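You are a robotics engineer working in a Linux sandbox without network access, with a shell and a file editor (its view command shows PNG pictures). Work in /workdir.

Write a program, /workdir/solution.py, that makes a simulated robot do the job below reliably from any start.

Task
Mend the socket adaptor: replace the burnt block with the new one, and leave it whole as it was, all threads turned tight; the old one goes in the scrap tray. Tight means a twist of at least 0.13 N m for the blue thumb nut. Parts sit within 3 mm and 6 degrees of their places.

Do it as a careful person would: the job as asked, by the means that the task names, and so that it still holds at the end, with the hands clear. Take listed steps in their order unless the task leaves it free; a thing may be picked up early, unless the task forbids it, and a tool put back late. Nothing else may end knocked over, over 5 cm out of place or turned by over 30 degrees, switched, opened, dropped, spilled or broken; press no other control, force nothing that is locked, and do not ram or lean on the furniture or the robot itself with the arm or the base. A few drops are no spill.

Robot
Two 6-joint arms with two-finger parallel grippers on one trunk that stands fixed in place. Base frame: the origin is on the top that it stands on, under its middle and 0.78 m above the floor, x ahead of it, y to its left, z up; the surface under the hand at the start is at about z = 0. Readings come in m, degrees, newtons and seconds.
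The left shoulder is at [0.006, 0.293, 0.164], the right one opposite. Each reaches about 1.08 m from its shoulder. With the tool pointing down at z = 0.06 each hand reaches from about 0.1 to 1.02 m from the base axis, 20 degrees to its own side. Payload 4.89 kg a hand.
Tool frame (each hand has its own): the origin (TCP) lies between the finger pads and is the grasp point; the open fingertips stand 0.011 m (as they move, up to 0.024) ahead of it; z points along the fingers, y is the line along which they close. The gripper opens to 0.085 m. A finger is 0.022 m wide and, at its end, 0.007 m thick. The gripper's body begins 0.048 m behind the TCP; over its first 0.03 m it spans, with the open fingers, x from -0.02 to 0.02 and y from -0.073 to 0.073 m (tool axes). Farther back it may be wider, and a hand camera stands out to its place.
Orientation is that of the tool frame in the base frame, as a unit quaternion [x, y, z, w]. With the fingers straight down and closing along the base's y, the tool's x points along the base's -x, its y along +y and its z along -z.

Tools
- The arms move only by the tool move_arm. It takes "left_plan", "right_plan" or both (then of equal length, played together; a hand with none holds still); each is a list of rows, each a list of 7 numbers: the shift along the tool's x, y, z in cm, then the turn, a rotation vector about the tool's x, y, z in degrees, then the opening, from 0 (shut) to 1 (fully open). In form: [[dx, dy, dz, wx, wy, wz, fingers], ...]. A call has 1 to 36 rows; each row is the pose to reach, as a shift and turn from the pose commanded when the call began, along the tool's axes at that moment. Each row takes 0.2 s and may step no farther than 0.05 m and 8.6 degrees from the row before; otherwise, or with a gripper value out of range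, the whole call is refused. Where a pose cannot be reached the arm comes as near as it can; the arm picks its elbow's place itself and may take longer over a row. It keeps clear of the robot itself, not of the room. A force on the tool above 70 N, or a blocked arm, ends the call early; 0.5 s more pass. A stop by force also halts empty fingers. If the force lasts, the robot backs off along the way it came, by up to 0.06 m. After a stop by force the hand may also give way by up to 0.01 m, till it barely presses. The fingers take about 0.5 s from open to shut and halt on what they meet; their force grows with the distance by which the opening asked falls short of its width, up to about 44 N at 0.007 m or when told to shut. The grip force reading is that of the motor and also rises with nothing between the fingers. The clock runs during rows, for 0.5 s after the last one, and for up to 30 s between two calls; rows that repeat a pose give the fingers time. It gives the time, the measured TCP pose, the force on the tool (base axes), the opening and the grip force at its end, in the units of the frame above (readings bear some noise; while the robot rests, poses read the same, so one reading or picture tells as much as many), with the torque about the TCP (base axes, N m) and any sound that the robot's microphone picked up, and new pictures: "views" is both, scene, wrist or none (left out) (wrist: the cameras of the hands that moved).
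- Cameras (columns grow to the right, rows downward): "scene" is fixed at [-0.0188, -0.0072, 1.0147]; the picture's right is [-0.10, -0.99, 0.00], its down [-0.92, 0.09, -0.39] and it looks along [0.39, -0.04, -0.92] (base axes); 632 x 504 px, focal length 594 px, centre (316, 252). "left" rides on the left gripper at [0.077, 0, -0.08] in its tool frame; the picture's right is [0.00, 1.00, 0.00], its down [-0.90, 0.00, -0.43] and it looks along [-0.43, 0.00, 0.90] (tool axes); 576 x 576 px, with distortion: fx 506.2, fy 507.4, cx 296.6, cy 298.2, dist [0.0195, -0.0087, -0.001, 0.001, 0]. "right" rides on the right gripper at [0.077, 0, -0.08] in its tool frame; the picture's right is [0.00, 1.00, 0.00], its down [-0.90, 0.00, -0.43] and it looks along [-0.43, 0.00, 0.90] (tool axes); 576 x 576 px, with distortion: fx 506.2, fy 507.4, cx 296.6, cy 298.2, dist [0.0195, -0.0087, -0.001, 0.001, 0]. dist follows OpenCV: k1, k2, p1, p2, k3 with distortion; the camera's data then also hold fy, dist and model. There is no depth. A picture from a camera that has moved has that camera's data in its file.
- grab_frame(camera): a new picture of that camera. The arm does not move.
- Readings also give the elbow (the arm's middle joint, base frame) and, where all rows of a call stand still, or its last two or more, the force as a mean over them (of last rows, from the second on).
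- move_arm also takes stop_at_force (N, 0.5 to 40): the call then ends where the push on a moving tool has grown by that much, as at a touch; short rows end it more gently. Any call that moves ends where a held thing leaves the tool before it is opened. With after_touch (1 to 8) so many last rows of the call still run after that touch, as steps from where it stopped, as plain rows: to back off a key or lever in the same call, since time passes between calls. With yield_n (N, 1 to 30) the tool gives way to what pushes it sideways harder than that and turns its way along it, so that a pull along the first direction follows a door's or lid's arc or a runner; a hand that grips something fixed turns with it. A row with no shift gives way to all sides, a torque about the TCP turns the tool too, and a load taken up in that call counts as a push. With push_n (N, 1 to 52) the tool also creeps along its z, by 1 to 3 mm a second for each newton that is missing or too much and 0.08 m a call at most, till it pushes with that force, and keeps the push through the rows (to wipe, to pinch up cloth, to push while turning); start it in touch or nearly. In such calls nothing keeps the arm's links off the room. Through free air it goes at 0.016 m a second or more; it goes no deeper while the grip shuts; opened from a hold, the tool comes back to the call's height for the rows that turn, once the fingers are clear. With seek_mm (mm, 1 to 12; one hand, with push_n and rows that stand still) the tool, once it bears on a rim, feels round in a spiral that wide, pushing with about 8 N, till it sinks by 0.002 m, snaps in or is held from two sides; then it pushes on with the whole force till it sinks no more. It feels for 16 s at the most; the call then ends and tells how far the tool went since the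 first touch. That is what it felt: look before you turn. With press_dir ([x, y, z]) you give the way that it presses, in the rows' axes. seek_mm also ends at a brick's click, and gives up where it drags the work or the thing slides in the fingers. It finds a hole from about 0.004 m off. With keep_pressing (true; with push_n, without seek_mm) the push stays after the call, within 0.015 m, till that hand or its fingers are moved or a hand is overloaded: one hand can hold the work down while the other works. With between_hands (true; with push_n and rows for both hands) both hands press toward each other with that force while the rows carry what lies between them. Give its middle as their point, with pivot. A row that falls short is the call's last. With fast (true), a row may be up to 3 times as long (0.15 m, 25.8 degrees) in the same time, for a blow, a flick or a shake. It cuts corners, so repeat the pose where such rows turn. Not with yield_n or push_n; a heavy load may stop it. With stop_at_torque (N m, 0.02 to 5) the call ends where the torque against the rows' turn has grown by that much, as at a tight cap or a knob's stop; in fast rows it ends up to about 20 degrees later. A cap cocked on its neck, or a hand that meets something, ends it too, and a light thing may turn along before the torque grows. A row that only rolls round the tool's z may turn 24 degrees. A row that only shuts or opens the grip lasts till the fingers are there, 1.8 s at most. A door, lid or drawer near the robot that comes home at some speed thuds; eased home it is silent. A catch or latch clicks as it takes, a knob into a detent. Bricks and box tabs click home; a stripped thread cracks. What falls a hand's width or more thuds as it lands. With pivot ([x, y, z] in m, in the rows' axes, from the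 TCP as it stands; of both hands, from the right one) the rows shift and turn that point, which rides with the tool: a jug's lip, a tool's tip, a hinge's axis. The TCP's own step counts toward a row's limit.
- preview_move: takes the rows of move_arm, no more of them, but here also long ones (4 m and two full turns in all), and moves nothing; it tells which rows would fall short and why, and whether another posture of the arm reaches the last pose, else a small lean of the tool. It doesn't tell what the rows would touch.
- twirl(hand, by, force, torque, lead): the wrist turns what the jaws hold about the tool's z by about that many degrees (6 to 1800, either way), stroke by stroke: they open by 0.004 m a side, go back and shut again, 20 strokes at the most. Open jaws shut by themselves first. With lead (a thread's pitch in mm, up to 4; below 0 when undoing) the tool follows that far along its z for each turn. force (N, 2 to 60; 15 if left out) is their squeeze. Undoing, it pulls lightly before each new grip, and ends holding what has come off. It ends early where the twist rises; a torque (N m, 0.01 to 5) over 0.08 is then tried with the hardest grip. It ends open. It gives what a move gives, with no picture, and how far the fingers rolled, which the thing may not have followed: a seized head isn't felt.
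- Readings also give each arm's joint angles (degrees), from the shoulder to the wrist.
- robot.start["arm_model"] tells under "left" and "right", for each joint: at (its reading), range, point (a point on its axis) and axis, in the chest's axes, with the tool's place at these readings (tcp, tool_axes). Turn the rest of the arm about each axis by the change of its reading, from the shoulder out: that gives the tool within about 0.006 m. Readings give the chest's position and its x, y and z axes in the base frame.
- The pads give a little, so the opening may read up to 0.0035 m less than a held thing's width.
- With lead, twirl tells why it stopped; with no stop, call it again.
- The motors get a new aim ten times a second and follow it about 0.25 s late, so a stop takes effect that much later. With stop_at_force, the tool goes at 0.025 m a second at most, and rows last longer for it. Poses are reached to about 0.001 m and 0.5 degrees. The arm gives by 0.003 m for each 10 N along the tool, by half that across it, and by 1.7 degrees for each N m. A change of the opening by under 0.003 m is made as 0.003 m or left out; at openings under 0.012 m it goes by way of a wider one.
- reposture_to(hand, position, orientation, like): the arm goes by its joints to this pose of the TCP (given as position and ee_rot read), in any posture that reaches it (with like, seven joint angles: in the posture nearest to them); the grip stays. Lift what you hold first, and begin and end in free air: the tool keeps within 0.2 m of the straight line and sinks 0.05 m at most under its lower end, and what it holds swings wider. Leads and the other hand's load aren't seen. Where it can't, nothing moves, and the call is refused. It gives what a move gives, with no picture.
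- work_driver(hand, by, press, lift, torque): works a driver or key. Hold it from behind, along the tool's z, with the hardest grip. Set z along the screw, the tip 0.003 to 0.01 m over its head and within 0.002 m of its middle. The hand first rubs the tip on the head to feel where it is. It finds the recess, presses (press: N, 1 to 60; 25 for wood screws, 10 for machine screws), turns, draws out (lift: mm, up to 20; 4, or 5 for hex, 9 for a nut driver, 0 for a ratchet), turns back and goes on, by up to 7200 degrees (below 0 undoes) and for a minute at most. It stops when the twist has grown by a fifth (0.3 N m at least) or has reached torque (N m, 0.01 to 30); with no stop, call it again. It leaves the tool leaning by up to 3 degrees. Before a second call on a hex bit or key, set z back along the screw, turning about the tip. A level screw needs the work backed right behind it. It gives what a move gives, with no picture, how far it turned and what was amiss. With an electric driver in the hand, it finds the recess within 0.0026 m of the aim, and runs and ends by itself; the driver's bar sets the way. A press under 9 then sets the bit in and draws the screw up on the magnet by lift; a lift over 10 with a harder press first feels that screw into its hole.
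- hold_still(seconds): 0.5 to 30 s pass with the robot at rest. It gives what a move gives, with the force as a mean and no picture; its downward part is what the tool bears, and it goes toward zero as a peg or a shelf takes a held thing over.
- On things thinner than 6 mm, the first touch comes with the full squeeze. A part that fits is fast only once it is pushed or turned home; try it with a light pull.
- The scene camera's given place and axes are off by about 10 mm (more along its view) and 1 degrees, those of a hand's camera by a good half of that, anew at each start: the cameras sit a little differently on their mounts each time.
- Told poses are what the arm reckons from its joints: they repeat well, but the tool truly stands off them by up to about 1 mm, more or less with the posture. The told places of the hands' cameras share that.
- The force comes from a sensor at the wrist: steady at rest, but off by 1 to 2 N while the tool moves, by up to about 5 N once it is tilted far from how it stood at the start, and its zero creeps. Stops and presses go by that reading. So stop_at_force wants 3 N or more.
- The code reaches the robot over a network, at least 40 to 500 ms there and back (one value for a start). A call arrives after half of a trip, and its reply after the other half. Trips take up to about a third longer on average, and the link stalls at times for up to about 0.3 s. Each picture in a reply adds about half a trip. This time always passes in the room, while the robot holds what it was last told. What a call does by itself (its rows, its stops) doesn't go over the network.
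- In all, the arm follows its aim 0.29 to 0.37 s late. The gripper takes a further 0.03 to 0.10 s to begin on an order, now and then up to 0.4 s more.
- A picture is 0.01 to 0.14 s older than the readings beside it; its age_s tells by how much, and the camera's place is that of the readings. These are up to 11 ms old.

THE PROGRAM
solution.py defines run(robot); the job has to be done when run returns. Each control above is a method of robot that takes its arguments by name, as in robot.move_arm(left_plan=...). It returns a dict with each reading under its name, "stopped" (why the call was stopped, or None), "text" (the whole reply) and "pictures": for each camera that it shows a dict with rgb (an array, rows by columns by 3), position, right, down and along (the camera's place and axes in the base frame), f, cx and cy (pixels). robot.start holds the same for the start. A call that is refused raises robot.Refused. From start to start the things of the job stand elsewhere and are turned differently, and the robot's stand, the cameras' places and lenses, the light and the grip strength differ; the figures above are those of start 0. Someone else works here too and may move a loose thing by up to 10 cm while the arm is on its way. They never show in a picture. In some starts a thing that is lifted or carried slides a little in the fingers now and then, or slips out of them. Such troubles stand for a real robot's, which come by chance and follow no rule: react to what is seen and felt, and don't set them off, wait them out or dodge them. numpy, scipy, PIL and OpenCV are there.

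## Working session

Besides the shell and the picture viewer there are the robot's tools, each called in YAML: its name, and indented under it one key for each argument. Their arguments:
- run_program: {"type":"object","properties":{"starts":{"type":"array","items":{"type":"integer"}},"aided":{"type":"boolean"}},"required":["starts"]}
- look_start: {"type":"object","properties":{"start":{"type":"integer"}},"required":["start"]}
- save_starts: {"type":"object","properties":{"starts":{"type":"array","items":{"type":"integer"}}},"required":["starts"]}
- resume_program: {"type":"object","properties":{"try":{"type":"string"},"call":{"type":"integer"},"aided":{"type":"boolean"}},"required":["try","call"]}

Start 0 reads:
clock: 0.0
left_position: [0.4643, 0.1024, 0.3618]
left_ee_rot: [0.0, 1.0, 0.0, 0.001]
left_wrist_force: [0.0, 0.0, 0.0]
left_moment: [0.0, -0.01, 0.0]
left_grip_width: 0.0851
left_grasp_force: 0.0
left_joint angles: [23.1, 0.5, 0.0, 87.3, 88.0, 90.1, 23.1]
left_elbow: [0.061, 0.412, 0.589]
right_position: [0.5556, -0.3813, 0.3222]
right_ee_rot: [-0.001, 1.0, -0.002, 0.0]
right_wrist_force: [-0.2, 0.1, 0.1]
right_moment: [-0.02, -0.03, -0.01]
right_grip_width: 0.0851
right_grasp_force: 0.0
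right_joint angles: [-11.1, -1.7, 0.0, 95.3, 93.7, 90.1, -11.2]
right_elbow: [0.049, -0.4109, 0.5892]
chest position: [-0.0001, -0.0, 0.1641]
chest axes: [[1.0, -0.0002, 0.0], [0.0002, 1.0, 0.0], [0.0, 0.0, 1.0]]
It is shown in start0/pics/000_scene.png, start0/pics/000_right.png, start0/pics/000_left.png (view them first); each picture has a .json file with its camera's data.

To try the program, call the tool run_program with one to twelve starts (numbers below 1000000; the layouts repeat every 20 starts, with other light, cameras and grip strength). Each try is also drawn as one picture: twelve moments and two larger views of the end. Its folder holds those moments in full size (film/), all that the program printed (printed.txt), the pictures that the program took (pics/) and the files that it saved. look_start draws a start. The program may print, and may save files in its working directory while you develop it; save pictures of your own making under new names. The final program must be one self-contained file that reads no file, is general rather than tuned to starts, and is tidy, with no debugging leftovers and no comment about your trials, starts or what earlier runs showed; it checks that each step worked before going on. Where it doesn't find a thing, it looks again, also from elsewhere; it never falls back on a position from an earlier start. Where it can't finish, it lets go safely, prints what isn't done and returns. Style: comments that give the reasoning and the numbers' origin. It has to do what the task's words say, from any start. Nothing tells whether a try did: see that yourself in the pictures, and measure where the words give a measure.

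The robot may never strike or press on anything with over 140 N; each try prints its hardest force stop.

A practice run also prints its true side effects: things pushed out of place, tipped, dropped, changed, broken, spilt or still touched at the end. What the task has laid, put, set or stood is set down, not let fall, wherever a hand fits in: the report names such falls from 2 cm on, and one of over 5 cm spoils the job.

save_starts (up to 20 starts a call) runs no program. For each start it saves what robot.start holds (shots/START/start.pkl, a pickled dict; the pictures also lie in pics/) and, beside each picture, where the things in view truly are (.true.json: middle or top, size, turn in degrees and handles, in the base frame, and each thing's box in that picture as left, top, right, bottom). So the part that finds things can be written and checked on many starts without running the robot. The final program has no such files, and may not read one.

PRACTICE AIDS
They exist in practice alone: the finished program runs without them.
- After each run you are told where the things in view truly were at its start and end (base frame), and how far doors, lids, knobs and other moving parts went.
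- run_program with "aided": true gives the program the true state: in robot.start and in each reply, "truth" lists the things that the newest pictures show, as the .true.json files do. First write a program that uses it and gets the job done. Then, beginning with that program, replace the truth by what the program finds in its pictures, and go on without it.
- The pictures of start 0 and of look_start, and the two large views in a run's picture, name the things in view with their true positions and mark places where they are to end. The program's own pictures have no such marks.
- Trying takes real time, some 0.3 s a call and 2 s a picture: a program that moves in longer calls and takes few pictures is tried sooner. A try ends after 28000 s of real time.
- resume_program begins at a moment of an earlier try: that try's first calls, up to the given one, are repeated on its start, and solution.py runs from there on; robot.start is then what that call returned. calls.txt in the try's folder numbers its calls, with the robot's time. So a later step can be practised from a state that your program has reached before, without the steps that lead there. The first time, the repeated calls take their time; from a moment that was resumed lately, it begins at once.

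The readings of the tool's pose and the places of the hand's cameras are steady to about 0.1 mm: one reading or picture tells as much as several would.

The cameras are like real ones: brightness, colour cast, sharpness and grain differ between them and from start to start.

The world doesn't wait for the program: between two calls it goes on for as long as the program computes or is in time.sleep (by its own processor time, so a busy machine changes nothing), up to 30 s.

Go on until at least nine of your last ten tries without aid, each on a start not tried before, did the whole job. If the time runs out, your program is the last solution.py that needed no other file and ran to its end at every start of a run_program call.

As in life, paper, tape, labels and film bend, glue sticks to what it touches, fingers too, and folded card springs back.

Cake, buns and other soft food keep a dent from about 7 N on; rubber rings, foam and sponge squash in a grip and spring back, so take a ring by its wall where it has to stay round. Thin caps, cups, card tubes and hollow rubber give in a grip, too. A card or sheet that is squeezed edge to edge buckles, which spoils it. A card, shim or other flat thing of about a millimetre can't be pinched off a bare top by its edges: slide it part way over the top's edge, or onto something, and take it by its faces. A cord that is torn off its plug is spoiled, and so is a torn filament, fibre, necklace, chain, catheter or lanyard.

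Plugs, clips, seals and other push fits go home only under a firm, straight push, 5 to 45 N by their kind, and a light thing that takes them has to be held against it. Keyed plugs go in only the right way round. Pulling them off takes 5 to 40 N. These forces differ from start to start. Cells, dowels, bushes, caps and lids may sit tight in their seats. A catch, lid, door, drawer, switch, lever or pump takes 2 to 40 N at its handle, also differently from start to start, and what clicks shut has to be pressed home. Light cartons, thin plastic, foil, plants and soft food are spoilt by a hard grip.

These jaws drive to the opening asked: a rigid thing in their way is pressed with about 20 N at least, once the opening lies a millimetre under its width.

```bash
cd /workdir; ls -laR . | head -50; cat start0/pics/*.json; nproc; python3 -c "import cv2, scipy, numpy; print(cv2.__version__, scipy.__version__, numpy.__version__)"
```

```text
.:
total 16
drwxr-xr-x  4 agent agent 4096 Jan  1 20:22 .
drwxr-xr-x 22 root  root  4096 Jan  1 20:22 ..
drwxr-xr-x  2 agent agent 4096 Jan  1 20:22 pics
drwxr-xr-x  3 agent agent 4096 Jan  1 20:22 start0

./pics:
total 8
drwxr-xr-x 2 agent agent 4096 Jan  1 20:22 .
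drwxr-xr-x 4 agent agent 4096 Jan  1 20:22 ..

./start0:
total 12
drwxr-xr-x 3 agent agent 4096 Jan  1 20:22 .
drwxr-xr-x 4 agent agent 4096 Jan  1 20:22 ..
drwxr-xr-x 2 agent agent 4096 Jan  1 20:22 pics

./start0/pics:
total 1360
drwxr-xr-x 2 agent agent   4096 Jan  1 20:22 .
drwxr-xr-x 3 agent agent   4096 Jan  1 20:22 ..
-rw-r--r-- 1 agent agent    272 Jan  1  1970 000_left.json
-rw-r--r-- 1 agent agent 402688 Jan  1  1970 000_left.png
-rw-r--r-- 1 agent agent    274 Jan  1  1970 000_right.json
-rw-r--r-- 1 agent agent 456385 Jan  1  1970 000_right.png
-rw-r--r-- 1 agent agent    199 Jan  1  1970 000_scene.json
-rw-r--r-- 1 agent agent 506696 Jan  1  1970 000_scene.png
{"position": [0.3866, 0.1024, 0.442], "right": [-0.0027, 1.0, -0.0003], "down": [0.9019, 0.0026, 0.4321], "along": [0.4321, 0.0008, -0.9019], "f": 506.2, "cx": 296.6, "cy": 298.2, "fy": 507.4, "dist": [0.0195, -0.0087, -0.001, 0.001, 0], "model": "radial", "age_s": 0.107}{"position": [0.4792, -0.382, 0.4011], "right": [-0.0036, 1.0, -0.0031], "down": [0.9022, 0.0045, 0.4311], "along": [0.4311, -0.0012, -0.9022], "f": 506.2, "cx": 296.6, "cy": 298.2, "fy": 507.4, "dist": [0.0195, -0.0087, -0.001, 0.001, 0], "model": "radial", "age_s": 0.131}{"position": [-0.0188, -0.0072, 1.0147], "right": [-0.1026, -0.9947, 0.0], "down": [-0.9152, 0.0944, -0.3918], "along": [0.3897, -0.0402, -0.92], "f": 594.2, "cx": 316.0, "cy": 252.0, "age_s": 0.123}2
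4.12.0 1.16.1 2.3.5
```

View /workdir/start0/pics/000_scene.png

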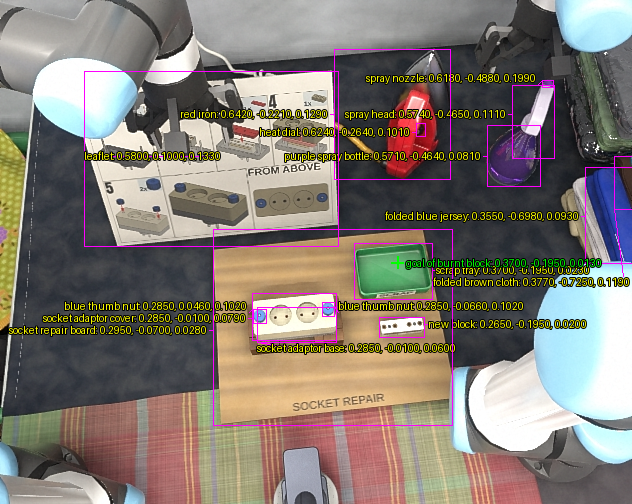

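View /workdir/start0/pics/000_right.png

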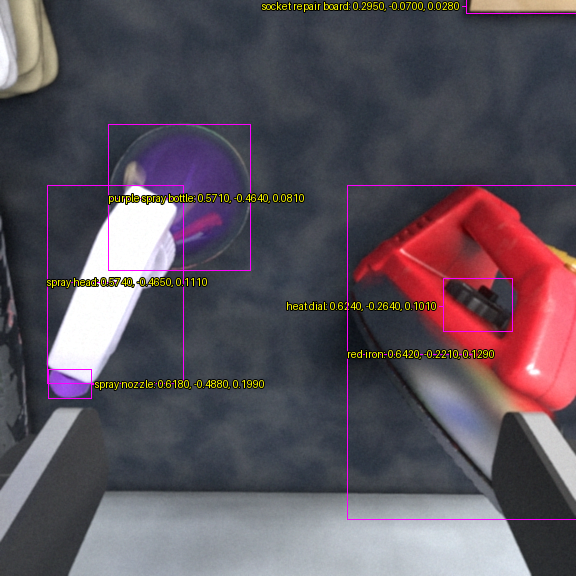

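View /workdir/start0/pics/000_left.png

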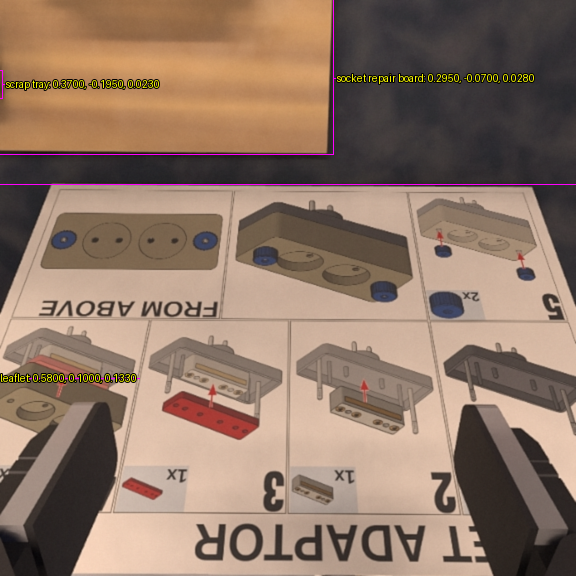

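save_starts:
  starts: [0,1,2,3,4,5,6,7,8,9,10,11,12,13,14,15,16,17,18,19]

```text
shots/0: start.pkl, pics/000_scene.true.json, pics/000_right.true.json, pics/000_left.true.json
shots/1: start.pkl, pics/000_scene.true.json, pics/000_right.true.json, pics/000_left.true.json
shots/2: start.pkl, pics/000_scene.true.json, pics/000_right.true.json, pics/000_left.true.json
shots/3: start.pkl, pics/000_scene.true.json, pics/000_right.true.json, pics/000_left.true.json
shots/4: start.pkl, pics/000_scene.true.json, pics/000_right.true.json, pics/000_left.true.json
shots/5: start.pkl, pics/000_scene.true.json, pics/000_right.true.json, pics/000_left.true.json
shots/6: start.pkl, pics/000_scene.true.json, pics/000_right.true.json, pics/000_left.true.json
shots/7: start.pkl, pics/000_scene.true.json, pics/000_right.true.json, pics/000_left.true.json
shots/8: start.pkl, pics/000_scene.true.json, pics/000_right.true.json, pics/000_left.true.json
shots/9: start.pkl, pics/000_scene.true.json, pics/000_right.true.json, pics/000_left.true.json
shots/10: start.pkl, pics/000_scene.true.json, pics/000_right.true.json, pics/000_left.true.json
shots/11: start.pkl, pics/000_scene.true.json, pics/000_right.true.json, pics/000_left.true.json
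shots/12: start.pkl, pics/000_scene.true.json, pics/000_right.true.json, pics/000_left.true.json
shots/13: start.pkl, pics/000_scene.true.json, pics/000_right.true.json, pics/000_left.true.json
shots/14: start.pkl, pics/000_scene.true.json, pics/000_right.true.json, pics/000_left.true.json
shots/15: start.pkl, pics/000_scene.true.json, pics/000_right.true.json, pics/000_left.true.json
shots/16: start.pkl, pics/000_scene.true.json, pics/000_right.true.json, pics/000_left.true.json
shots/17: start.pkl, pics/000_scene.true.json, pics/000_right.true.json, pics/000_left.true.json
shots/18: start.pkl, pics/000_scene.true.json, pics/000_right.true.json, pics/000_left.true.json
shots/19: start.pkl, pics/000_scene.true.json, pics/000_right.true.json, pics/000_left.true.json
```

```bash
cd /workdir; ls shots/0 shots/0/pics; cat shots/0/pics/000_scene.true.json; python3 -c "
import pickle
s=pickle.load(open('shots/0/start.pkl','rb'))
for k,v in s.items():
    if k=='pictures':
        for c,p in v.items(): print(c,{a:(b if a!='rgb' else b.shape) for a,b in p.items()})
    else: print(k,repr(v))
"
```

```text
shots/0:
pics
start.pkl

shots/0/pics:
000_left.json
000_left.png
000_left.true.json
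000_right.json
000_right.png
000_right.true.json
000_scene.json
000_scene.png
000_scene.true.json
{"time_s": 0.0, "things": [{"name": "new block", "centre": [0.265, -0.195, 0.02], "size": [0.074, 0.022, 0.022], "yaw": -90.0, "tilt": 0, "foot_top_z": [0.009, 0.031], "box": [379, 317, 424, 337]}, {"name": "socket adaptor cover", "centre": [0.285, -0.01, 0.079], "size": [0.135, 0.058, 0.033], "yaw": -90.0, "tilt": 0, "foot_top_z": [0.063, 0.096], "box": [252, 293, 336, 340]}, {"name": "blue thumb nut", "centre": [0.285, 0.046, 0.102], "size": [0.019, 0.019, 0.012], "yaw": -90.0, "tilt": 0, "foot_top_z": [0.096, 0.108], "box": [253, 309, 266, 323]}, {"name": "blue thumb nut", "centre": [0.285, -0.066, 0.102], "size": [0.019, 0.019, 0.012], "yaw": -90.0, "tilt": 0, "foot_top_z": [0.096, 0.108], "box": [322, 302, 334, 316]}, {"name": "scrap tray", "top": [0.37, -0.195, 0.013], "size": [0.124, 0.084], "yaw": -90.0}, {"name": "spray head", "centre": [0.574, -0.465, 0.111], "size": [0.085, 0.034, 0.194], "yaw": 152.0, "tilt": 0, "foot_top_z": [0.014, 0.208], "box": [512, 85, 554, 158]}, {"name": "spray nozzle", "centre": [0.618, -0.488, 0.199], "handles": [[0.618, -0.488, 0.199]], "moves": "turns", "axis": [0.88, -0.47, 0.0], "pivot": [0.612, -0.485, 0.199], "now": 90.0, "shut_open": [0.0, 90.0], "box": [542, 80, 553, 87]}, {"name": "heat dial", "centre": [0.624, -0.264, 0.101], "handles": [[0.624, -0.263, 0.101]], "moves": "turns", "axis": [-0.86, 0.5, -0.12], "pivot": [0.628, -0.266, 0.102], "now": 0.0, "shut_open": [0.0, 270.0], "box": [416, 123, 425, 136]}, {"name": "red iron", "centre": [0.642, -0.221, 0.129], "size": [0.272, 0.202, 0.121], "yaw": 150.0, "tilt": 97, "foot_top_z": [-0.013, 0.271], "handles": [[0.589, -0.243, 0.093]], "box": [334, 49, 450, 179]}, {"name": "purple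 spray bottle", "centre": [0.571, -0.464, 0.081], "size": [0.094, 0.092, 0.162], "yaw": 152.0, "tilt": 0, "foot_top_z": [0.0, 0.162], "box": [487, 125, 540, 186]}, {"name": "leaflet", "centre": [0.58, 0.1, 0.133], "size": [0.42, 0.193, 0.265], "yaw": -90.0, "tilt": 0, "foot_top_z": [0.0, 0.265], "box": [84, 71, 338, 246]}, {"name": "socket adaptor base", "centre": [0.285, -0.01, 0.06], "size": [0.135, 0.058, 0.094], "yaw": -90.0, "tilt": 0, "foot_top_z": [0.013, 0.107], "box": [257, 307, 336, 342]}, {"name": "scrap tray", "centre": [0.37, -0.195, 0.023], "size": [0.13, 0.09, 0.028], "yaw": -90.0, "tilt": 0, "foot_top_z": [0.009, 0.037], "box": [354, 243, 432, 299]}, {"name": "socket repair board", "centre": [0.295, -0.07, 0.028], "size": [0.4, 0.32, 0.056], "yaw": -90.0, "tilt": 0, "foot_top_z": [0.0, 0.056], "box": [213, 229, 452, 425]}, {"name": "folded brown cloth", "centre": [0.377, -0.725, 0.119], "corners": [[0.512, -0.842, 0.115], [0.506, -0.61, 0.12], [0.243, -0.614, 0.117], [0.253, -0.848, 0.118]], "top_z": 0.135, "own_corners": [[0.243, -0.614, 0.117], [0.245, -0.62, 0.119], [0.249, -0.621, 0.121], [0.256, -0.617, 0.122]], "lies_open": 0.27, "box": [614, 156, 632, 209]}, {"name": "folded blue jersey", "centre": [0.355, -0.698, 0.093], "size": [0.256, 0.283, 0.046], "yaw": -91.0, "tilt": 0, "foot_top_z": [0.07, 0.116], "box": [585, 167, 632, 263]}]}stopped None
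text 'clock: 0.0\nleft_position: [0.4643, 0.1024, 0.3618]\nleft_ee_rot: [0.0, 1.0, 0.0, 0.001]\nleft_wrist_force: [0.0, 0.0, 0.0]\nleft_moment: [0.0, -0.01, 0.0]\nleft_grip_width: 0.0851\nleft_grasp_force: 0.0\nleft_joint angles: [23.1, 0.5, 0.0, 87.3, 88.0, 90.1, 23.1]\nleft_elbow: [0.061, 0.412, 0.589]\nright_position: [0.5556, -0.3813, 0.3222]\nright_ee_rot: [-0.001, 1.0, -0.002, 0.0]\nright_wrist_force: [-0.2, 0.1, 0.1]\nright_moment: [-0.02, -0.03, -0.01]\nright_grip_width: 0.0851\nright_grasp_force: 0.0\nright_joint angles: [-11.1, -1.7, 0.0, 95.3, 93.7, 90.1, -11.2]\nright_elbow: [0.049, -0.4109, 0.5892]\nchest position: [-0.0001, -0.0, 0.1641]\nchest axes: [[1.0, -0.0002, 0.0], [0.0002, 1.0, 0.0], [0.0, 0.0, 1.0]]'
clock 0.0
left_position [0.4643, 0.1024, 0.3618]
left_ee_rot [0.0, 1.0, 0.0, 0.001]
left_wrist_force [0.0, 0.0, 0.0]
left_moment [0.0, -0.01, 0.0]
left_grip_width 0.0851
left_grasp_force 0.0
left_joint angles [23.1, 0.5, 0.0, 87.3, 88.0, 90.1, 23.1]
left_elbow [0.061, 0.412, 0.589]
right_position [0.5556, -0.3813, 0.3222]
right_ee_rot [-0.001, 1.0, -0.002, 0.0]
right_wrist_force [-0.2, 0.1, 0.1]
right_moment [-0.02, -0.03, -0.01]
right_grip_width 0.0851
right_grasp_force 0.0
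right_joint angles [-11.1, -1.7, 0.0, 95.3, 93.7, 90.1, -11.2]
right_elbow [0.049, -0.4109, 0.5892]
chest position [-0.0001, -0.0, 0.1641]
chest axes [[1.0, -0.0002, 0.0], [0.0002, 1.0, 0.0], [0.0, 0.0, 1.0]]
scene {'position': array([-0.0188, -0.0072,  1.0147]), 'right': array([-0.1026, -0.9947,  0.    ]), 'down': array([-0.9152,  0.0944, -0.3918]), 'along': array([ 0.3897, -0.0402, -0.92  ]), 'f': 594.2, 'cx': 316.0, 'cy': 252.0, 'age_s': 0.123, 'rgb': (504, 632, 3)}
right {'position': array([ 0.4792, -0.382 ,  0.4011]), 'right': array([-0.0036,  1.    , -0.0031]), 'down': array([0.9022, 0.0045, 0.4311]), 'along': array([ 0.4311, -0.0012, -0.9022]), 'f': 506.2, 'cx': 296.6, 'cy': 298.2, 'fy': 507.4, 'dist': array([ 0.0195, -0.0087, -0.001 ,  0.001 ,  0.    ]), 'model': 'radial', 'age_s': 0.131, 'rgb': (576, 576, 3)}
left {'position': array([0.3866, 0.1024, 0.442 ]), 'right': array([-2.7e-03,  1.0e+00, -3.0e-04]), 'down': array([0.9019, 0.0026, 0.4321]), 'along': array([ 4.321e-01,  8.000e-04, -9.019e-01]), 'f': 506.2, 'cx': 296.6, 'cy': 298.2, 'fy': 507.4, 'dist': array([ 0.0195, -0.0087, -0.001 ,  0.001 ,  0.    ]), 'model': 'radial', 'age_s': 0.107, 'rgb': (576, 576, 3)}
arm_model {'left': {'at': [23.07, 0.55, 0.01, 87.32, 87.96, 90.05, 23.1], 'range': [[-170.0, 170.0], [-95.0, 112.0], [0.0, 0.0], [2.0, 164.0], [-66.0, 273.0], [-170.0, 170.0], [-175.0, 175.0]], 'point': [[0.06, 0.42, 0.0], [0.0059, 0.293, 0.0], [0.0059, 0.293, 0.0], [0.061, 0.412, 0.425], [0.4214, 0.2585, 0.4396], [0.3717, 0.1416, 0.4396], [0.4639, 0.1025, 0.3398]], 'axis': [[0.0, 0.0, -1.0], [0.3918, 0.9201, 0.0], [0.0, 0.0, 0.0], [0.3918, 0.9201, 0.0], [-0.3918, -0.9201, 0.0], [0.9201, -0.3918, 0.0017], [-0.0019, -0.0002, 1.0]], 'slides': [False, False, False, False, False, False, False], 'tcp': [0.4641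, 0.1025, 0.1977], 'tool_axes': [[-1.0, -0.0006, -0.0019], [-0.0006, 1.0, 0.0002], [0.0019, 0.0002, -1.0]]}, 'right': {'at': [-11.09, -1.67, 0.0, 95.31, 93.7, 90.14, -11.18], 'range': [[-170.0, 170.0], [-95.0, 112.0], [0.0, 0.0], [2.0, 164.0], [-66.0, 273.0], [-170.0, 170.0], [-175.0, 175.0]], 'point': [[0.06, -0.42, 0.0], [0.0865, -0.2846, 0.0], [0.0865, -0.2846, 0.0], [0.0492, -0.4107, 0.4249], [0.4331, -0.486, 0.4], [0.4575, -0.3614, 0.4], [0.5557, -0.3809, 0.3001]], 'axis': [[0.0, 0.0, 1.0], [0.1923, 0.9813, 0.0], [0.0, 0.0, 0.0], [0.1923, 0.9813, 0.0], [-0.1923, -0.9813, 0.0], [-0.9813, 0.1923, -0.0011], [0.0006, -0.0027, -1.0]], 'slides': [False, False, False, False, False, False, False], 'tcp': [0.5558, -0.3812, 0.1581], 'tool_axes': [[-1.0, -0.0016, -0.0006], [-0.0016, 1.0, -0.0027], [0.0006, -0.0027, -1.0]]}}
```

```bash
cd /workdir; python3 -c "
import pickle,json,numpy as np
from PIL import Image
ims=[]
for i in range(20):
    s=pickle.load(open(f'shots/{i}/start.pkl','rb'))
    t=json.load(open(f'shots/{i}/pics/000_scene.true.json'))
    print('---',i,s['left_position'],s['right_position'],s['chest position'],s['pictures']['scene']['position'],s['pictures']['scene']['f'],s['pictures']['scene']['rgb'].shape, s['pictures']['left']['f'],s['pictures']['left']['rgb'].shape)
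    for th in t['things']:
        if any(k in th['name'] for k in ['block','adaptor','nut','tray','board','leaflet','shutter']):
            print('  ',th['name'],th.get('centre',th.get('top')),th.get('size'),th.get('yaw'),th.get('foot_top_z'))
    print('   others:',[ (th['name']) for th in t['things'] if not any(k in th['name'] for k in ['block','adaptor','nut','tray','board','leaflet'])])
    ims.append(s['pictures']['scene']['rgb'])
for k in range(0,20,6):
    W=Image.new('RGB',(640*3,510*2))
    for j,im in enumerate(ims[k:k+6]):
        W.paste(Image.fromarray(im),((j%3)*640,(j//3)*510))
    W.save(f'/tmp/m{k}.png')
"
```

```text
--- 0 [0.4643, 0.1024, 0.3618] [0.5556, -0.3813, 0.3222] [-0.0001, -0.0, 0.1641] [-0.0188 -0.0072  1.0147] 594.2 (504, 632, 3) 506.2 (576, 576, 3)
   new block [0.265, -0.195, 0.02] [0.074, 0.022, 0.022] -90.0 [0.009, 0.031]
   socket adaptor cover [0.285, -0.01, 0.079] [0.135, 0.058, 0.033] -90.0 [0.063, 0.096]
   blue thumb nut [0.285, 0.046, 0.102] [0.019, 0.019, 0.012] -90.0 [0.096, 0.108]
   blue thumb nut [0.285, -0.066, 0.102] [0.019, 0.019, 0.012] -90.0 [0.096, 0.108]
   scrap tray [0.37, -0.195, 0.013] [0.124, 0.084] -90.0 None
   leaflet [0.58, 0.1, 0.133] [0.42, 0.193, 0.265] -90.0 [0.0, 0.265]
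   socket adaptor base [0.285, -0.01, 0.06] [0.135, 0.058, 0.094] -90.0 [0.013, 0.107]
   scrap tray [0.37, -0.195, 0.023] [0.13, 0.09, 0.028] -90.0 [0.009, 0.037]
   socket repair board [0.295, -0.07, 0.028] [0.4, 0.32, 0.056] -90.0 [0.0, 0.056]
   others: ['spray head', 'spray nozzle', 'heat dial', 'red iron', 'purple spray bottle', 'folded brown cloth', 'folded blue jersey']
--- 1 [0.5038, 0.2469, 0.3377] [0.5183, -0.2154, 0.361] [-0.0, -0.0, 0.1641] [0.0933 0.7083 0.6357] 672.2 (504, 632, 3) 506.2 (576, 576, 3)
   new block [0.315, -0.145, 0.02] [0.074, 0.022, 0.022] -90.0 [0.009, 0.031]
   socket adaptor cover [0.335, 0.04, 0.079] [0.135, 0.058, 0.033] -90.0 [0.063, 0.096]
   blue thumb nut [0.335, 0.096, 0.102] [0.019, 0.019, 0.012] -90.0 [0.096, 0.108]
   blue thumb nut [0.335, -0.016, 0.102] [0.019, 0.019, 0.012] -90.0 [0.096, 0.108]
   scrap tray [0.42, -0.145, 0.013] [0.124, 0.084] -90.0 None
   leaflet [0.63, 0.15, 0.133] [0.42, 0.193, 0.265] -90.0 [0.0, 0.265]
   scrap tray [0.42, -0.145, 0.023] [0.13, 0.09, 0.028] -90.0 [0.009, 0.037]
   socket adaptor base [0.335, 0.04, 0.06] [0.135, 0.058, 0.094] -90.0 [0.013, 0.107]
   socket repair board [0.345, -0.02, 0.028] [0.4, 0.32, 0.056] -90.0 [0.0, 0.056]
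   others: ['spray head', 'heat dial', 'red iron', 'spray trigger', 'purple spray bottle']
--- 2 [0.6023, 0.3057, 0.3635] [0.4937, -0.2666, 0.3909] [0.0002, -0.0002, 0.164] [0.103  0.2215 1.0075] 578.3 (504, 632, 3) 506.2 (576, 576, 3)
   new block [0.315, -0.145, 0.02] [0.074, 0.022, 0.022] -90.0 [0.009, 0.031]
   socket adaptor cover [0.335, 0.04, 0.079] [0.135, 0.058, 0.033] -90.0 [0.063, 0.096]
   blue thumb nut [0.335, 0.096, 0.102] [0.019, 0.019, 0.012] -90.0 [0.096, 0.108]
   blue thumb nut [0.335, -0.016, 0.102] [0.019, 0.019, 0.012] -90.0 [0.096, 0.108]
   scrap tray [0.42, -0.145, 0.013] [0.124, 0.084] -90.0 None
   leaflet [0.63, 0.15, 0.133] [0.42, 0.193, 0.265] -90.0 [0.0, 0.265]
   scrap tray [0.42, -0.145, 0.023] [0.13, 0.09, 0.028] -90.0 [0.009, 0.037]
   others: ['spray head', 'heat dial', 'red iron', 'purple spray bottle', 'iron plug', 'iron cord']
--- 3 [0.6496, 0.3241, 0.2856] [0.5165, -0.2188, 0.337] [0.0, 0.0, 0.1639] [ 0.0505 -0.6697  0.511 ] 692.4 (504, 632, 3) 506.2 (576, 576, 3)
   new block [0.315, -0.145, 0.02] [0.074, 0.022, 0.022] -90.0 [0.009, 0.031]
   socket adaptor cover [0.335, 0.04, 0.079] [0.135, 0.058, 0.033] -90.0 [0.063, 0.096]
   blue thumb nut [0.335, 0.096, 0.102] [0.019, 0.019, 0.012] -90.0 [0.096, 0.108]
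   blue thumb nut [0.335, -0.016, 0.102] [0.019, 0.019, 0.012] -90.0 [0.096, 0.108]
   scrap tray [0.42, -0.145, 0.013] [0.124, 0.084] -90.0 None
   leaflet [0.63, 0.15, 0.133] [0.42, 0.193, 0.265] -90.0 [0.0, 0.265]
   scrap tray [0.42, -0.145, 0.023] [0.13, 0.09, 0.028] -90.0 [0.009, 0.037]
   socket repair board [0.345, -0.02, 0.028] [0.4, 0.32, 0.056] -90.0 [0.0, 0.056]
   socket adaptor base [0.335, 0.04, 0.06] [0.135, 0.058, 0.094] -90.0 [0.013, 0.107]
   others: ['spray head', 'heat dial', 'red iron', 'purple spray bottle', 'iron plug', 'hanging socket', 'iron cord']
--- 4 [0.5903, 0.2695, 0.2988] [0.5514, -0.1045, 0.3332] [0.0, 0.0001, 0.1641] [0.0866 0.7001 0.6693] 692.4 (504, 632, 3) 506.2 (576, 576, 3)
   new block [0.315, -0.095, 0.02] [0.074, 0.022, 0.022] -90.0 [0.009, 0.031]
   socket adaptor cover [0.335, 0.09, 0.079] [0.135, 0.058, 0.033] -90.0 [0.063, 0.096]
   blue thumb nut [0.335, 0.146, 0.102] [0.019, 0.019, 0.012] -90.0 [0.096, 0.108]
   blue thumb nut [0.335, 0.034, 0.102] [0.019, 0.019, 0.012] -90.0 [0.096, 0.108]
   scrap tray [0.42, -0.095, 0.013] [0.124, 0.084] -90.0 None
   leaflet [0.63, 0.2, 0.133] [0.42, 0.193, 0.265] -90.0 [0.0, 0.265]
   scrap tray [0.42, -0.095, 0.023] [0.13, 0.09, 0.028] -90.0 [0.009, 0.037]
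   socket adaptor base [0.335, 0.09, 0.06] [0.135, 0.058, 0.094] -90.0 [0.013, 0.107]
   socket repair board [0.345, 0.03, 0.028] [0.4, 0.32, 0.056] -90.0 [0.0, 0.056]
   others: ['heat dial', 'red iron', 'spray head', 'spray trigger', 'iron cord', 'purple spray bottle', 'hanging socket']
--- 5 [0.6205, 0.3518, 0.3533] [0.5506, -0.1057, 0.3011] [-0.0001, -0.0001, 0.1639] [0.1278 0.1926 1.0127] 611.1 (504, 632, 3) 506.2 (576, 576, 3)
   new block [0.315, -0.095, 0.02] [0.074, 0.022, 0.022] -90.0 [0.009, 0.031]
   socket adaptor cover [0.335, 0.09, 0.079] [0.135, 0.058, 0.033] -90.0 [0.063, 0.096]
   blue thumb nut [0.335, 0.146, 0.102] [0.019, 0.019, 0.012] -90.0 [0.096, 0.108]
   blue thumb nut [0.335, 0.034, 0.102] [0.019, 0.019, 0.012] -90.0 [0.096, 0.108]
   scrap tray [0.42, -0.095, 0.013] [0.124, 0.084] -90.0 None
   leaflet [0.63, 0.2, 0.133] [0.42, 0.193, 0.265] -90.0 [0.0, 0.265]
   scrap tray [0.42, -0.095, 0.023] [0.13, 0.09, 0.028] -90.0 [0.009, 0.037]
   socket adaptor base [0.335, 0.09, 0.06] [0.135, 0.058, 0.094] -90.0 [0.013, 0.107]
   socket repair board [0.345, 0.03, 0.028] [0.4, 0.32, 0.056] -90.0 [0.0, 0.056]
   others: ['heat dial', 'red iron', 'spray head', 'purple spray bottle', 'iron plug', 'iron cord', 'hanging socket']
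--- 6 [0.5509, 0.2501, 0.2872] [0.5242, -0.2011, 0.3757] [-0.0, 0.0001, 0.1641] [0.1877 0.6943 0.6764] 692.4 (504, 632, 3) 506.2 (576, 576, 3)
   new block [0.315, -0.145, 0.02] [0.074, 0.022, 0.022] -90.0 [0.009, 0.031]
   socket adaptor cover [0.335, 0.04, 0.079] [0.135, 0.058, 0.033] -90.0 [0.063, 0.096]
   blue thumb nut [0.335, 0.096, 0.102] [0.019, 0.019, 0.012] -90.0 [0.096, 0.108]
   blue thumb nut [0.335, -0.016, 0.102] [0.019, 0.019, 0.012] -90.0 [0.096, 0.108]
   scrap tray [0.42, -0.145, 0.013] [0.124, 0.084] -90.0 None
   leaflet [0.63, 0.15, 0.133] [0.42, 0.193, 0.265] -90.0 [0.0, 0.265]
   scrap tray [0.42, -0.145, 0.023] [0.13, 0.09, 0.028] -90.0 [0.009, 0.037]
   socket adaptor base [0.335, 0.04, 0.06] [0.135, 0.058, 0.094] -90.0 [0.013, 0.107]
   socket repair board [0.345, -0.02, 0.028] [0.4, 0.32, 0.056] -90.0 [0.0, 0.056]
   others: ['spray head', 'heat dial', 'red iron', 'spray trigger', 'purple spray bottle', 'iron cord']
--- 7 [0.6066, 0.2365, 0.3321] [0.6669, -0.3426, 0.2888] [-0.0, -0.0002, 0.1641] [0.1572 0.7646 0.5442] 692.4 (504, 632, 3) 506.2 (576, 576, 3)
   new block [0.315, -0.145, 0.02] [0.074, 0.022, 0.022] -90.0 [0.009, 0.031]
   socket adaptor cover [0.335, 0.04, 0.079] [0.135, 0.058, 0.033] -90.0 [0.063, 0.096]
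   blue thumb nut [0.335, 0.096, 0.102] [0.019, 0.019, 0.012] -90.0 [0.096, 0.108]
   blue thumb nut [0.335, -0.016, 0.102] [0.019, 0.019, 0.012] -90.0 [0.096, 0.108]
   scrap tray [0.42, -0.145, 0.013] [0.124, 0.084] -90.0 None
   leaflet [0.63, 0.15, 0.133] [0.42, 0.193, 0.265] -90.0 [0.0, 0.265]
   scrap tray [0.42, -0.145, 0.023] [0.13, 0.09, 0.028] -90.0 [0.009, 0.037]
   others: ['spray nozzle', 'spray head', 'spray trigger', 'heat dial', 'red iron', 'purple spray bottle', 'iron cord', 'iron plug', 'hanging socket']
--- 8 [0.554, 0.0875, 0.3055] [0.5561, -0.3521, 0.2979] [-0.0, 0.0, 0.1638] [0.0481 0.1372 0.9839] 594.7 (504, 632, 3) 506.2 (576, 576, 3)
   new block [0.315, -0.195, 0.02] [0.074, 0.022, 0.022] -90.0 [0.009, 0.031]
   socket adaptor cover [0.335, -0.01, 0.079] [0.135, 0.058, 0.033] -90.0 [0.063, 0.096]
   blue thumb nut [0.335, 0.046, 0.102] [0.019, 0.019, 0.012] -90.0 [0.096, 0.108]
   blue thumb nut [0.335, -0.066, 0.102] [0.019, 0.019, 0.012] -90.0 [0.096, 0.108]
   scrap tray [0.42, -0.195, 0.013] [0.124, 0.084] -90.0 None
   leaflet [0.63, 0.1, 0.133] [0.42, 0.193, 0.265] -90.0 [0.0, 0.265]
   scrap tray [0.42, -0.195, 0.023] [0.13, 0.09, 0.028] -90.0 [0.009, 0.037]
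   socket adaptor base [0.335, -0.01, 0.06] [0.135, 0.058, 0.094] -90.0 [0.013, 0.107]
   socket repair board [0.345, -0.07, 0.028] [0.4, 0.32, 0.056] -90.0 [0.0, 0.056]
   others: ['spray head', 'spray trigger', 'heat dial', 'red iron', 'purple spray bottle', 'folded blue jersey', 'folded brown cloth']
--- 9 [0.5228, 0.2025, 0.3624] [0.5245, -0.1988, 0.3665] [0.0, 0.0001, 0.164] [0.0804 0.6765 0.6769] 692.4 (504, 632, 3) 506.2 (576, 576, 3)
   new block [0.315, -0.145, 0.02] [0.074, 0.022, 0.022] -90.0 [0.009, 0.031]
   socket adaptor cover [0.335, 0.04, 0.079] [0.135, 0.058, 0.033] -90.0 [0.063, 0.096]
   blue thumb nut [0.335, 0.096, 0.102] [0.019, 0.019, 0.012] -90.0 [0.096, 0.108]
   blue thumb nut [0.335, -0.016, 0.102] [0.019, 0.019, 0.012] -90.0 [0.096, 0.108]
   scrap tray [0.42, -0.145, 0.013] [0.124, 0.084] -90.0 None
   leaflet [0.63, 0.15, 0.133] [0.42, 0.193, 0.265] -90.0 [0.0, 0.265]
   scrap tray [0.42, -0.145, 0.023] [0.13, 0.09, 0.028] -90.0 [0.009, 0.037]
   socket adaptor base [0.335, 0.04, 0.06] [0.135, 0.058, 0.094] -90.0 [0.013, 0.107]
   socket repair board [0.345, -0.02, 0.028] [0.4, 0.32, 0.056] -90.0 [0.0, 0.056]
   others: ['spray head', 'heat dial', 'red iron', 'spray trigger', 'purple spray bottle']
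--- 10 [0.5283, 0.1882, 0.3827] [0.6005, -0.2834, 0.3313] [-0.0002, -0.0, 0.1639] [0.0898 0.0088 1.0203] 570.0 (504, 632, 3) 506.2 (576, 576, 3)
   new block [0.315, -0.145, 0.02] [0.074, 0.022, 0.022] -90.0 [0.009, 0.031]
   socket adaptor cover [0.335, 0.04, 0.079] [0.135, 0.058, 0.033] -90.0 [0.063, 0.096]
   blue thumb nut [0.335, 0.096, 0.102] [0.019, 0.019, 0.012] -90.0 [0.096, 0.108]
   blue thumb nut [0.335, -0.016, 0.102] [0.019, 0.019, 0.012] -90.0 [0.096, 0.108]
   scrap tray [0.42, -0.145, 0.013] [0.124, 0.084] -90.0 None
   leaflet [0.63, 0.15, 0.133] [0.42, 0.193, 0.265] -90.0 [0.0, 0.265]
   scrap tray [0.42, -0.145, 0.023] [0.13, 0.09, 0.028] -90.0 [0.009, 0.037]
   socket adaptor base [0.335, 0.04, 0.06] [0.135, 0.058, 0.094] -90.0 [0.013, 0.107]
   others: ['spray head', 'spray nozzle', 'spray trigger', 'heat dial', 'red iron', 'purple spray bottle']
--- 11 [0.5765, 0.2283, 0.293] [0.5036, -0.247, 0.3346] [-0.0, -0.0001, 0.164] [0.0743 0.2177 0.9611] 607.2 (504, 632, 3) 506.2 (576, 576, 3)
   new block [0.315, -0.145, 0.02] [0.074, 0.022, 0.022] -90.0 [0.009, 0.031]
   socket adaptor cover [0.335, 0.04, 0.079] [0.135, 0.058, 0.033] -90.0 [0.063, 0.096]
   blue thumb nut [0.335, 0.096, 0.102] [0.019, 0.019, 0.012] -90.0 [0.096, 0.108]
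   blue thumb nut [0.335, -0.016, 0.102] [0.019, 0.019, 0.012] -90.0 [0.096, 0.108]
   scrap tray [0.42, -0.145, 0.013] [0.124, 0.084] -90.0 None
   leaflet [0.63, 0.15, 0.133] [0.42, 0.193, 0.265] -90.0 [0.0, 0.265]
   scrap tray [0.42, -0.145, 0.023] [0.13, 0.09, 0.028] -90.0 [0.009, 0.037]
   socket adaptor base [0.335, 0.04, 0.06] [0.135, 0.058, 0.094] -90.0 [0.013, 0.107]
   socket repair board [0.345, -0.02, 0.028] [0.4, 0.32, 0.056] -90.0 [0.0, 0.056]
   others: ['spray head', 'heat dial', 'spray trigger', 'red iron', 'purple spray bottle', 'iron cord']
--- 12 [0.6346, 0.2185, 0.2964] [0.5082, -0.2377, 0.3283] [0.0001, 0.0, 0.164] [0.0989 0.1034 0.9609] 593.3 (504, 632, 3) 506.2 (576, 576, 3)
   new block [0.315, -0.145, 0.02] [0.074, 0.022, 0.022] -90.0 [0.009, 0.031]
   socket adaptor cover [0.335, 0.04, 0.079] [0.135, 0.058, 0.033] -90.0 [0.063, 0.096]
   blue thumb nut [0.335, 0.096, 0.102] [0.019, 0.019, 0.012] -90.0 [0.096, 0.108]
   blue thumb nut [0.335, -0.016, 0.102] [0.019, 0.019, 0.012] -90.0 [0.096, 0.108]
   scrap tray [0.42, -0.145, 0.013] [0.124, 0.084] -90.0 None
   leaflet [0.63, 0.15, 0.133] [0.42, 0.193, 0.265] -90.0 [0.0, 0.265]
   scrap tray [0.42, -0.145, 0.023] [0.13, 0.09, 0.028] -90.0 [0.009, 0.037]
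   socket repair board [0.345, -0.02, 0.028] [0.4, 0.32, 0.056] -90.0 [0.0, 0.056]
   socket adaptor base [0.335, 0.04, 0.06] [0.135, 0.058, 0.094] -90.0 [0.013, 0.107]
   others: ['spray head', 'heat dial', 'red iron', 'purple spray bottle', 'iron cord', 'iron plug', 'hanging socket']
--- 13 [0.552, 0.3922, 0.3819] [0.5524, -0.0989, 0.3238] [-0.0, -0.0, 0.1641] [0.0426 0.7126 0.741 ] 692.4 (504, 632, 3) 506.2 (576, 576, 3)
   new block [0.315, -0.045, 0.02] [0.074, 0.022, 0.022] -90.0 [0.009, 0.031]
   socket adaptor cover [0.335, 0.14, 0.079] [0.135, 0.058, 0.033] -90.0 [0.063, 0.096]
   blue thumb nut [0.335, 0.196, 0.102] [0.019, 0.019, 0.012] -90.0 [0.096, 0.108]
   blue thumb nut [0.335, 0.084, 0.102] [0.019, 0.019, 0.012] -90.0 [0.096, 0.108]
   scrap tray [0.42, -0.045, 0.013] [0.124, 0.084] -90.0 None
   scrap tray [0.42, -0.045, 0.023] [0.13, 0.09, 0.028] -90.0 [0.009, 0.037]
   leaflet [0.63, 0.25, 0.133] [0.42, 0.193, 0.265] -90.0 [0.0, 0.265]
   socket adaptor base [0.335, 0.14, 0.06] [0.135, 0.058, 0.094] -90.0 [0.013, 0.107]
   socket repair board [0.345, 0.08, 0.028] [0.4, 0.32, 0.056] -90.0 [0.0, 0.056]
   others: ['heat dial', 'red iron', 'purple spray bottle']
--- 14 [0.5172, 0.2199, 0.2915] [0.499, -0.2564, 0.3442] [0.0, 0.0, 0.1641] [0.0545 0.6503 0.6955] 692.4 (504, 632, 3) 506.2 (576, 576, 3)
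   new block [0.315, -0.145, 0.02] [0.074, 0.022, 0.022] -90.0 [0.009, 0.031]
   socket adaptor cover [0.335, 0.04, 0.079] [0.135, 0.058, 0.033] -90.0 [0.063, 0.096]
   blue thumb nut [0.335, 0.096, 0.102] [0.019, 0.019, 0.012] -90.0 [0.096, 0.108]
   blue thumb nut [0.335, -0.016, 0.102] [0.019, 0.019, 0.012] -90.0 [0.096, 0.108]
   scrap tray [0.42, -0.145, 0.013] [0.124, 0.084] -90.0 None
   leaflet [0.63, 0.15, 0.133] [0.42, 0.193, 0.265] -90.0 [0.0, 0.265]
   socket adaptor base [0.335, 0.04, 0.06] [0.135, 0.058, 0.094] -90.0 [0.013, 0.107]
   scrap tray [0.42, -0.145, 0.023] [0.13, 0.09, 0.028] -90.0 [0.009, 0.037]
   socket repair board [0.345, -0.02, 0.028] [0.4, 0.32, 0.056] -90.0 [0.0, 0.056]
   others: ['spray head', 'heat dial', 'red iron', 'purple spray bottle', 'iron cord']
--- 15 [0.5465, 0.2729, 0.3206] [0.5811, -0.201, 0.336] [-0.0, 0.0, 0.164] [0.1749 0.7221 0.6341] 663.4 (504, 632, 3) 506.2 (576, 576, 3)
   new block [0.315, -0.145, 0.02] [0.074, 0.022, 0.022] -90.0 [0.009, 0.031]
   socket adaptor cover [0.335, 0.04, 0.079] [0.135, 0.058, 0.033] -90.0 [0.063, 0.096]
   blue thumb nut [0.335, 0.096, 0.102] [0.019, 0.019, 0.012] -90.0 [0.096, 0.108]
   blue thumb nut [0.335, -0.016, 0.102] [0.019, 0.019, 0.012] -90.0 [0.096, 0.108]
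   scrap tray [0.42, -0.145, 0.013] [0.124, 0.084] -90.0 None
   leaflet [0.63, 0.15, 0.133] [0.42, 0.193, 0.265] -90.0 [0.0, 0.265]
   scrap tray [0.42, -0.145, 0.023] [0.13, 0.09, 0.028] -90.0 [0.009, 0.037]
   socket adaptor base [0.335, 0.04, 0.06] [0.135, 0.058, 0.094] -90.0 [0.013, 0.107]
   socket repair board [0.345, -0.02, 0.028] [0.4, 0.32, 0.056] -90.0 [0.0, 0.056]
   others: ['heat dial', 'spray head', 'red iron', 'spray nozzle', 'spray trigger', 'purple spray bottle', 'iron cord']
--- 16 [0.6047, 0.2673, 0.3427] [0.5305, -0.1812, 0.3105] [0.0002, 0.0, 0.164] [0.06   0.1005 0.9671] 622.9 (504, 632, 3) 506.2 (576, 576, 3)
   new block [0.315, -0.145, 0.02] [0.074, 0.022, 0.022] -90.0 [0.009, 0.031]
   socket adaptor cover [0.335, 0.04, 0.079] [0.135, 0.058, 0.033] -90.0 [0.063, 0.096]
   blue thumb nut [0.335, 0.096, 0.102] [0.019, 0.019, 0.012] -90.0 [0.096, 0.108]
   blue thumb nut [0.335, -0.016, 0.102] [0.019, 0.019, 0.012] -90.0 [0.096, 0.108]
   scrap tray [0.42, -0.145, 0.013] [0.124, 0.084] -90.0 None
   leaflet [0.63, 0.15, 0.133] [0.42, 0.193, 0.265] -90.0 [0.0, 0.265]
   scrap tray [0.42, -0.145, 0.023] [0.13, 0.09, 0.028] -90.0 [0.009, 0.037]
   socket adaptor base [0.335, 0.04, 0.06] [0.135, 0.058, 0.094] -90.0 [0.013, 0.107]
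   socket repair board [0.345, -0.02, 0.028] [0.4, 0.32, 0.056] -90.0 [0.0, 0.056]
   others: ['heat dial', 'red iron', 'spray head', 'purple spray bottle', 'iron cord', 'iron plug', 'hanging socket']
--- 17 [0.5045, 0.4151, 0.2824] [0.558, -0.0589, 0.3633] [-0.0, -0.0001, 0.1639] [0.016  0.7659 0.6328] 692.4 (504, 632, 3) 506.2 (576, 576, 3)
   new block [0.315, -0.045, 0.02] [0.074, 0.022, 0.022] -90.0 [0.009, 0.031]
   socket adaptor cover [0.335, 0.14, 0.079] [0.135, 0.058, 0.033] -90.0 [0.063, 0.096]
   blue thumb nut [0.335, 0.196, 0.102] [0.019, 0.019, 0.012] -90.0 [0.096, 0.108]
   blue thumb nut [0.335, 0.084, 0.102] [0.019, 0.019, 0.012] -90.0 [0.096, 0.108]
   scrap tray [0.42, -0.045, 0.013] [0.124, 0.084] -90.0 None
   leaflet [0.63, 0.25, 0.133] [0.42, 0.193, 0.265] -90.0 [0.0, 0.265]
   scrap tray [0.42, -0.045, 0.023] [0.13, 0.09, 0.028] -90.0 [0.009, 0.037]
   socket adaptor base [0.335, 0.14, 0.06] [0.135, 0.058, 0.094] -90.0 [0.013, 0.107]
   socket repair board [0.345, 0.08, 0.028] [0.4, 0.32, 0.056] -90.0 [0.0, 0.056]
   others: ['heat dial', 'red iron', 'spray head', 'spray trigger', 'purple spray bottle']
--- 18 [0.5355, 0.1676, 0.3175] [0.5309, -0.1815, 0.3371] [0.0002, -0.0001, 0.164] [0.1908 0.8217 0.4263] 692.4 (504, 632, 3) 506.2 (576, 576, 3)
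   new block [0.315, -0.145, 0.02] [0.074, 0.022, 0.022] -90.0 [0.009, 0.031]
   socket adaptor cover [0.335, 0.04, 0.079] [0.135, 0.058, 0.033] -90.0 [0.063, 0.096]
   blue thumb nut [0.335, 0.096, 0.102] [0.019, 0.019, 0.012] -90.0 [0.096, 0.108]
   blue thumb nut [0.335, -0.016, 0.102] [0.019, 0.019, 0.012] -90.0 [0.096, 0.108]
   scrap tray [0.42, -0.145, 0.013] [0.124, 0.084] -90.0 None
   leaflet [0.63, 0.15, 0.133] [0.42, 0.193, 0.265] -90.0 [0.0, 0.265]
   scrap tray [0.42, -0.145, 0.023] [0.13, 0.09, 0.028] -90.0 [0.009, 0.037]
   socket adaptor base [0.335, 0.04, 0.06] [0.135, 0.058, 0.094] -90.0 [0.013, 0.107]
   socket repair board [0.345, -0.02, 0.028] [0.4, 0.32, 0.056] -90.0 [0.0, 0.056]
   others: ['heat dial', 'spray head', 'red iron', 'spray trigger', 'purple spray bottle', 'iron cord']
--- 19 [0.5375, 0.1612, 0.3587] [0.6209, -0.3206, 0.3162] [-0.0001, -0.0, 0.164] [6.000e-04 6.582e-01 6.326e-01] 692.4 (504, 632, 3) 506.2 (576, 576, 3)
   new block [0.315, -0.145, 0.02] [0.074, 0.022, 0.022] -90.0 [0.009, 0.031]
   socket adaptor cover [0.335, 0.04, 0.079] [0.135, 0.058, 0.033] -90.0 [0.063, 0.096]
   blue thumb nut [0.335, 0.096, 0.102] [0.019, 0.019, 0.012] -90.0 [0.096, 0.108]
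   blue thumb nut [0.335, -0.016, 0.102] [0.019, 0.019, 0.012] -90.0 [0.096, 0.108]
   scrap tray [0.42, -0.145, 0.013] [0.124, 0.084] -90.0 None
   leaflet [0.63, 0.15, 0.133] [0.42, 0.193, 0.265] -90.0 [0.0, 0.265]
   socket adaptor base [0.335, 0.04, 0.06] [0.135, 0.058, 0.094] -90.0 [0.013, 0.107]
   scrap tray [0.42, -0.145, 0.023] [0.13, 0.09, 0.028] -90.0 [0.009, 0.037]
   socket repair board [0.345, -0.02, 0.028] [0.4, 0.32, 0.056] -90.0 [0.0, 0.056]
   others: ['spray head', 'spray nozzle', 'spray trigger', 'heat dial', 'red iron', 'purple spray bottle', 'iron cord']
```

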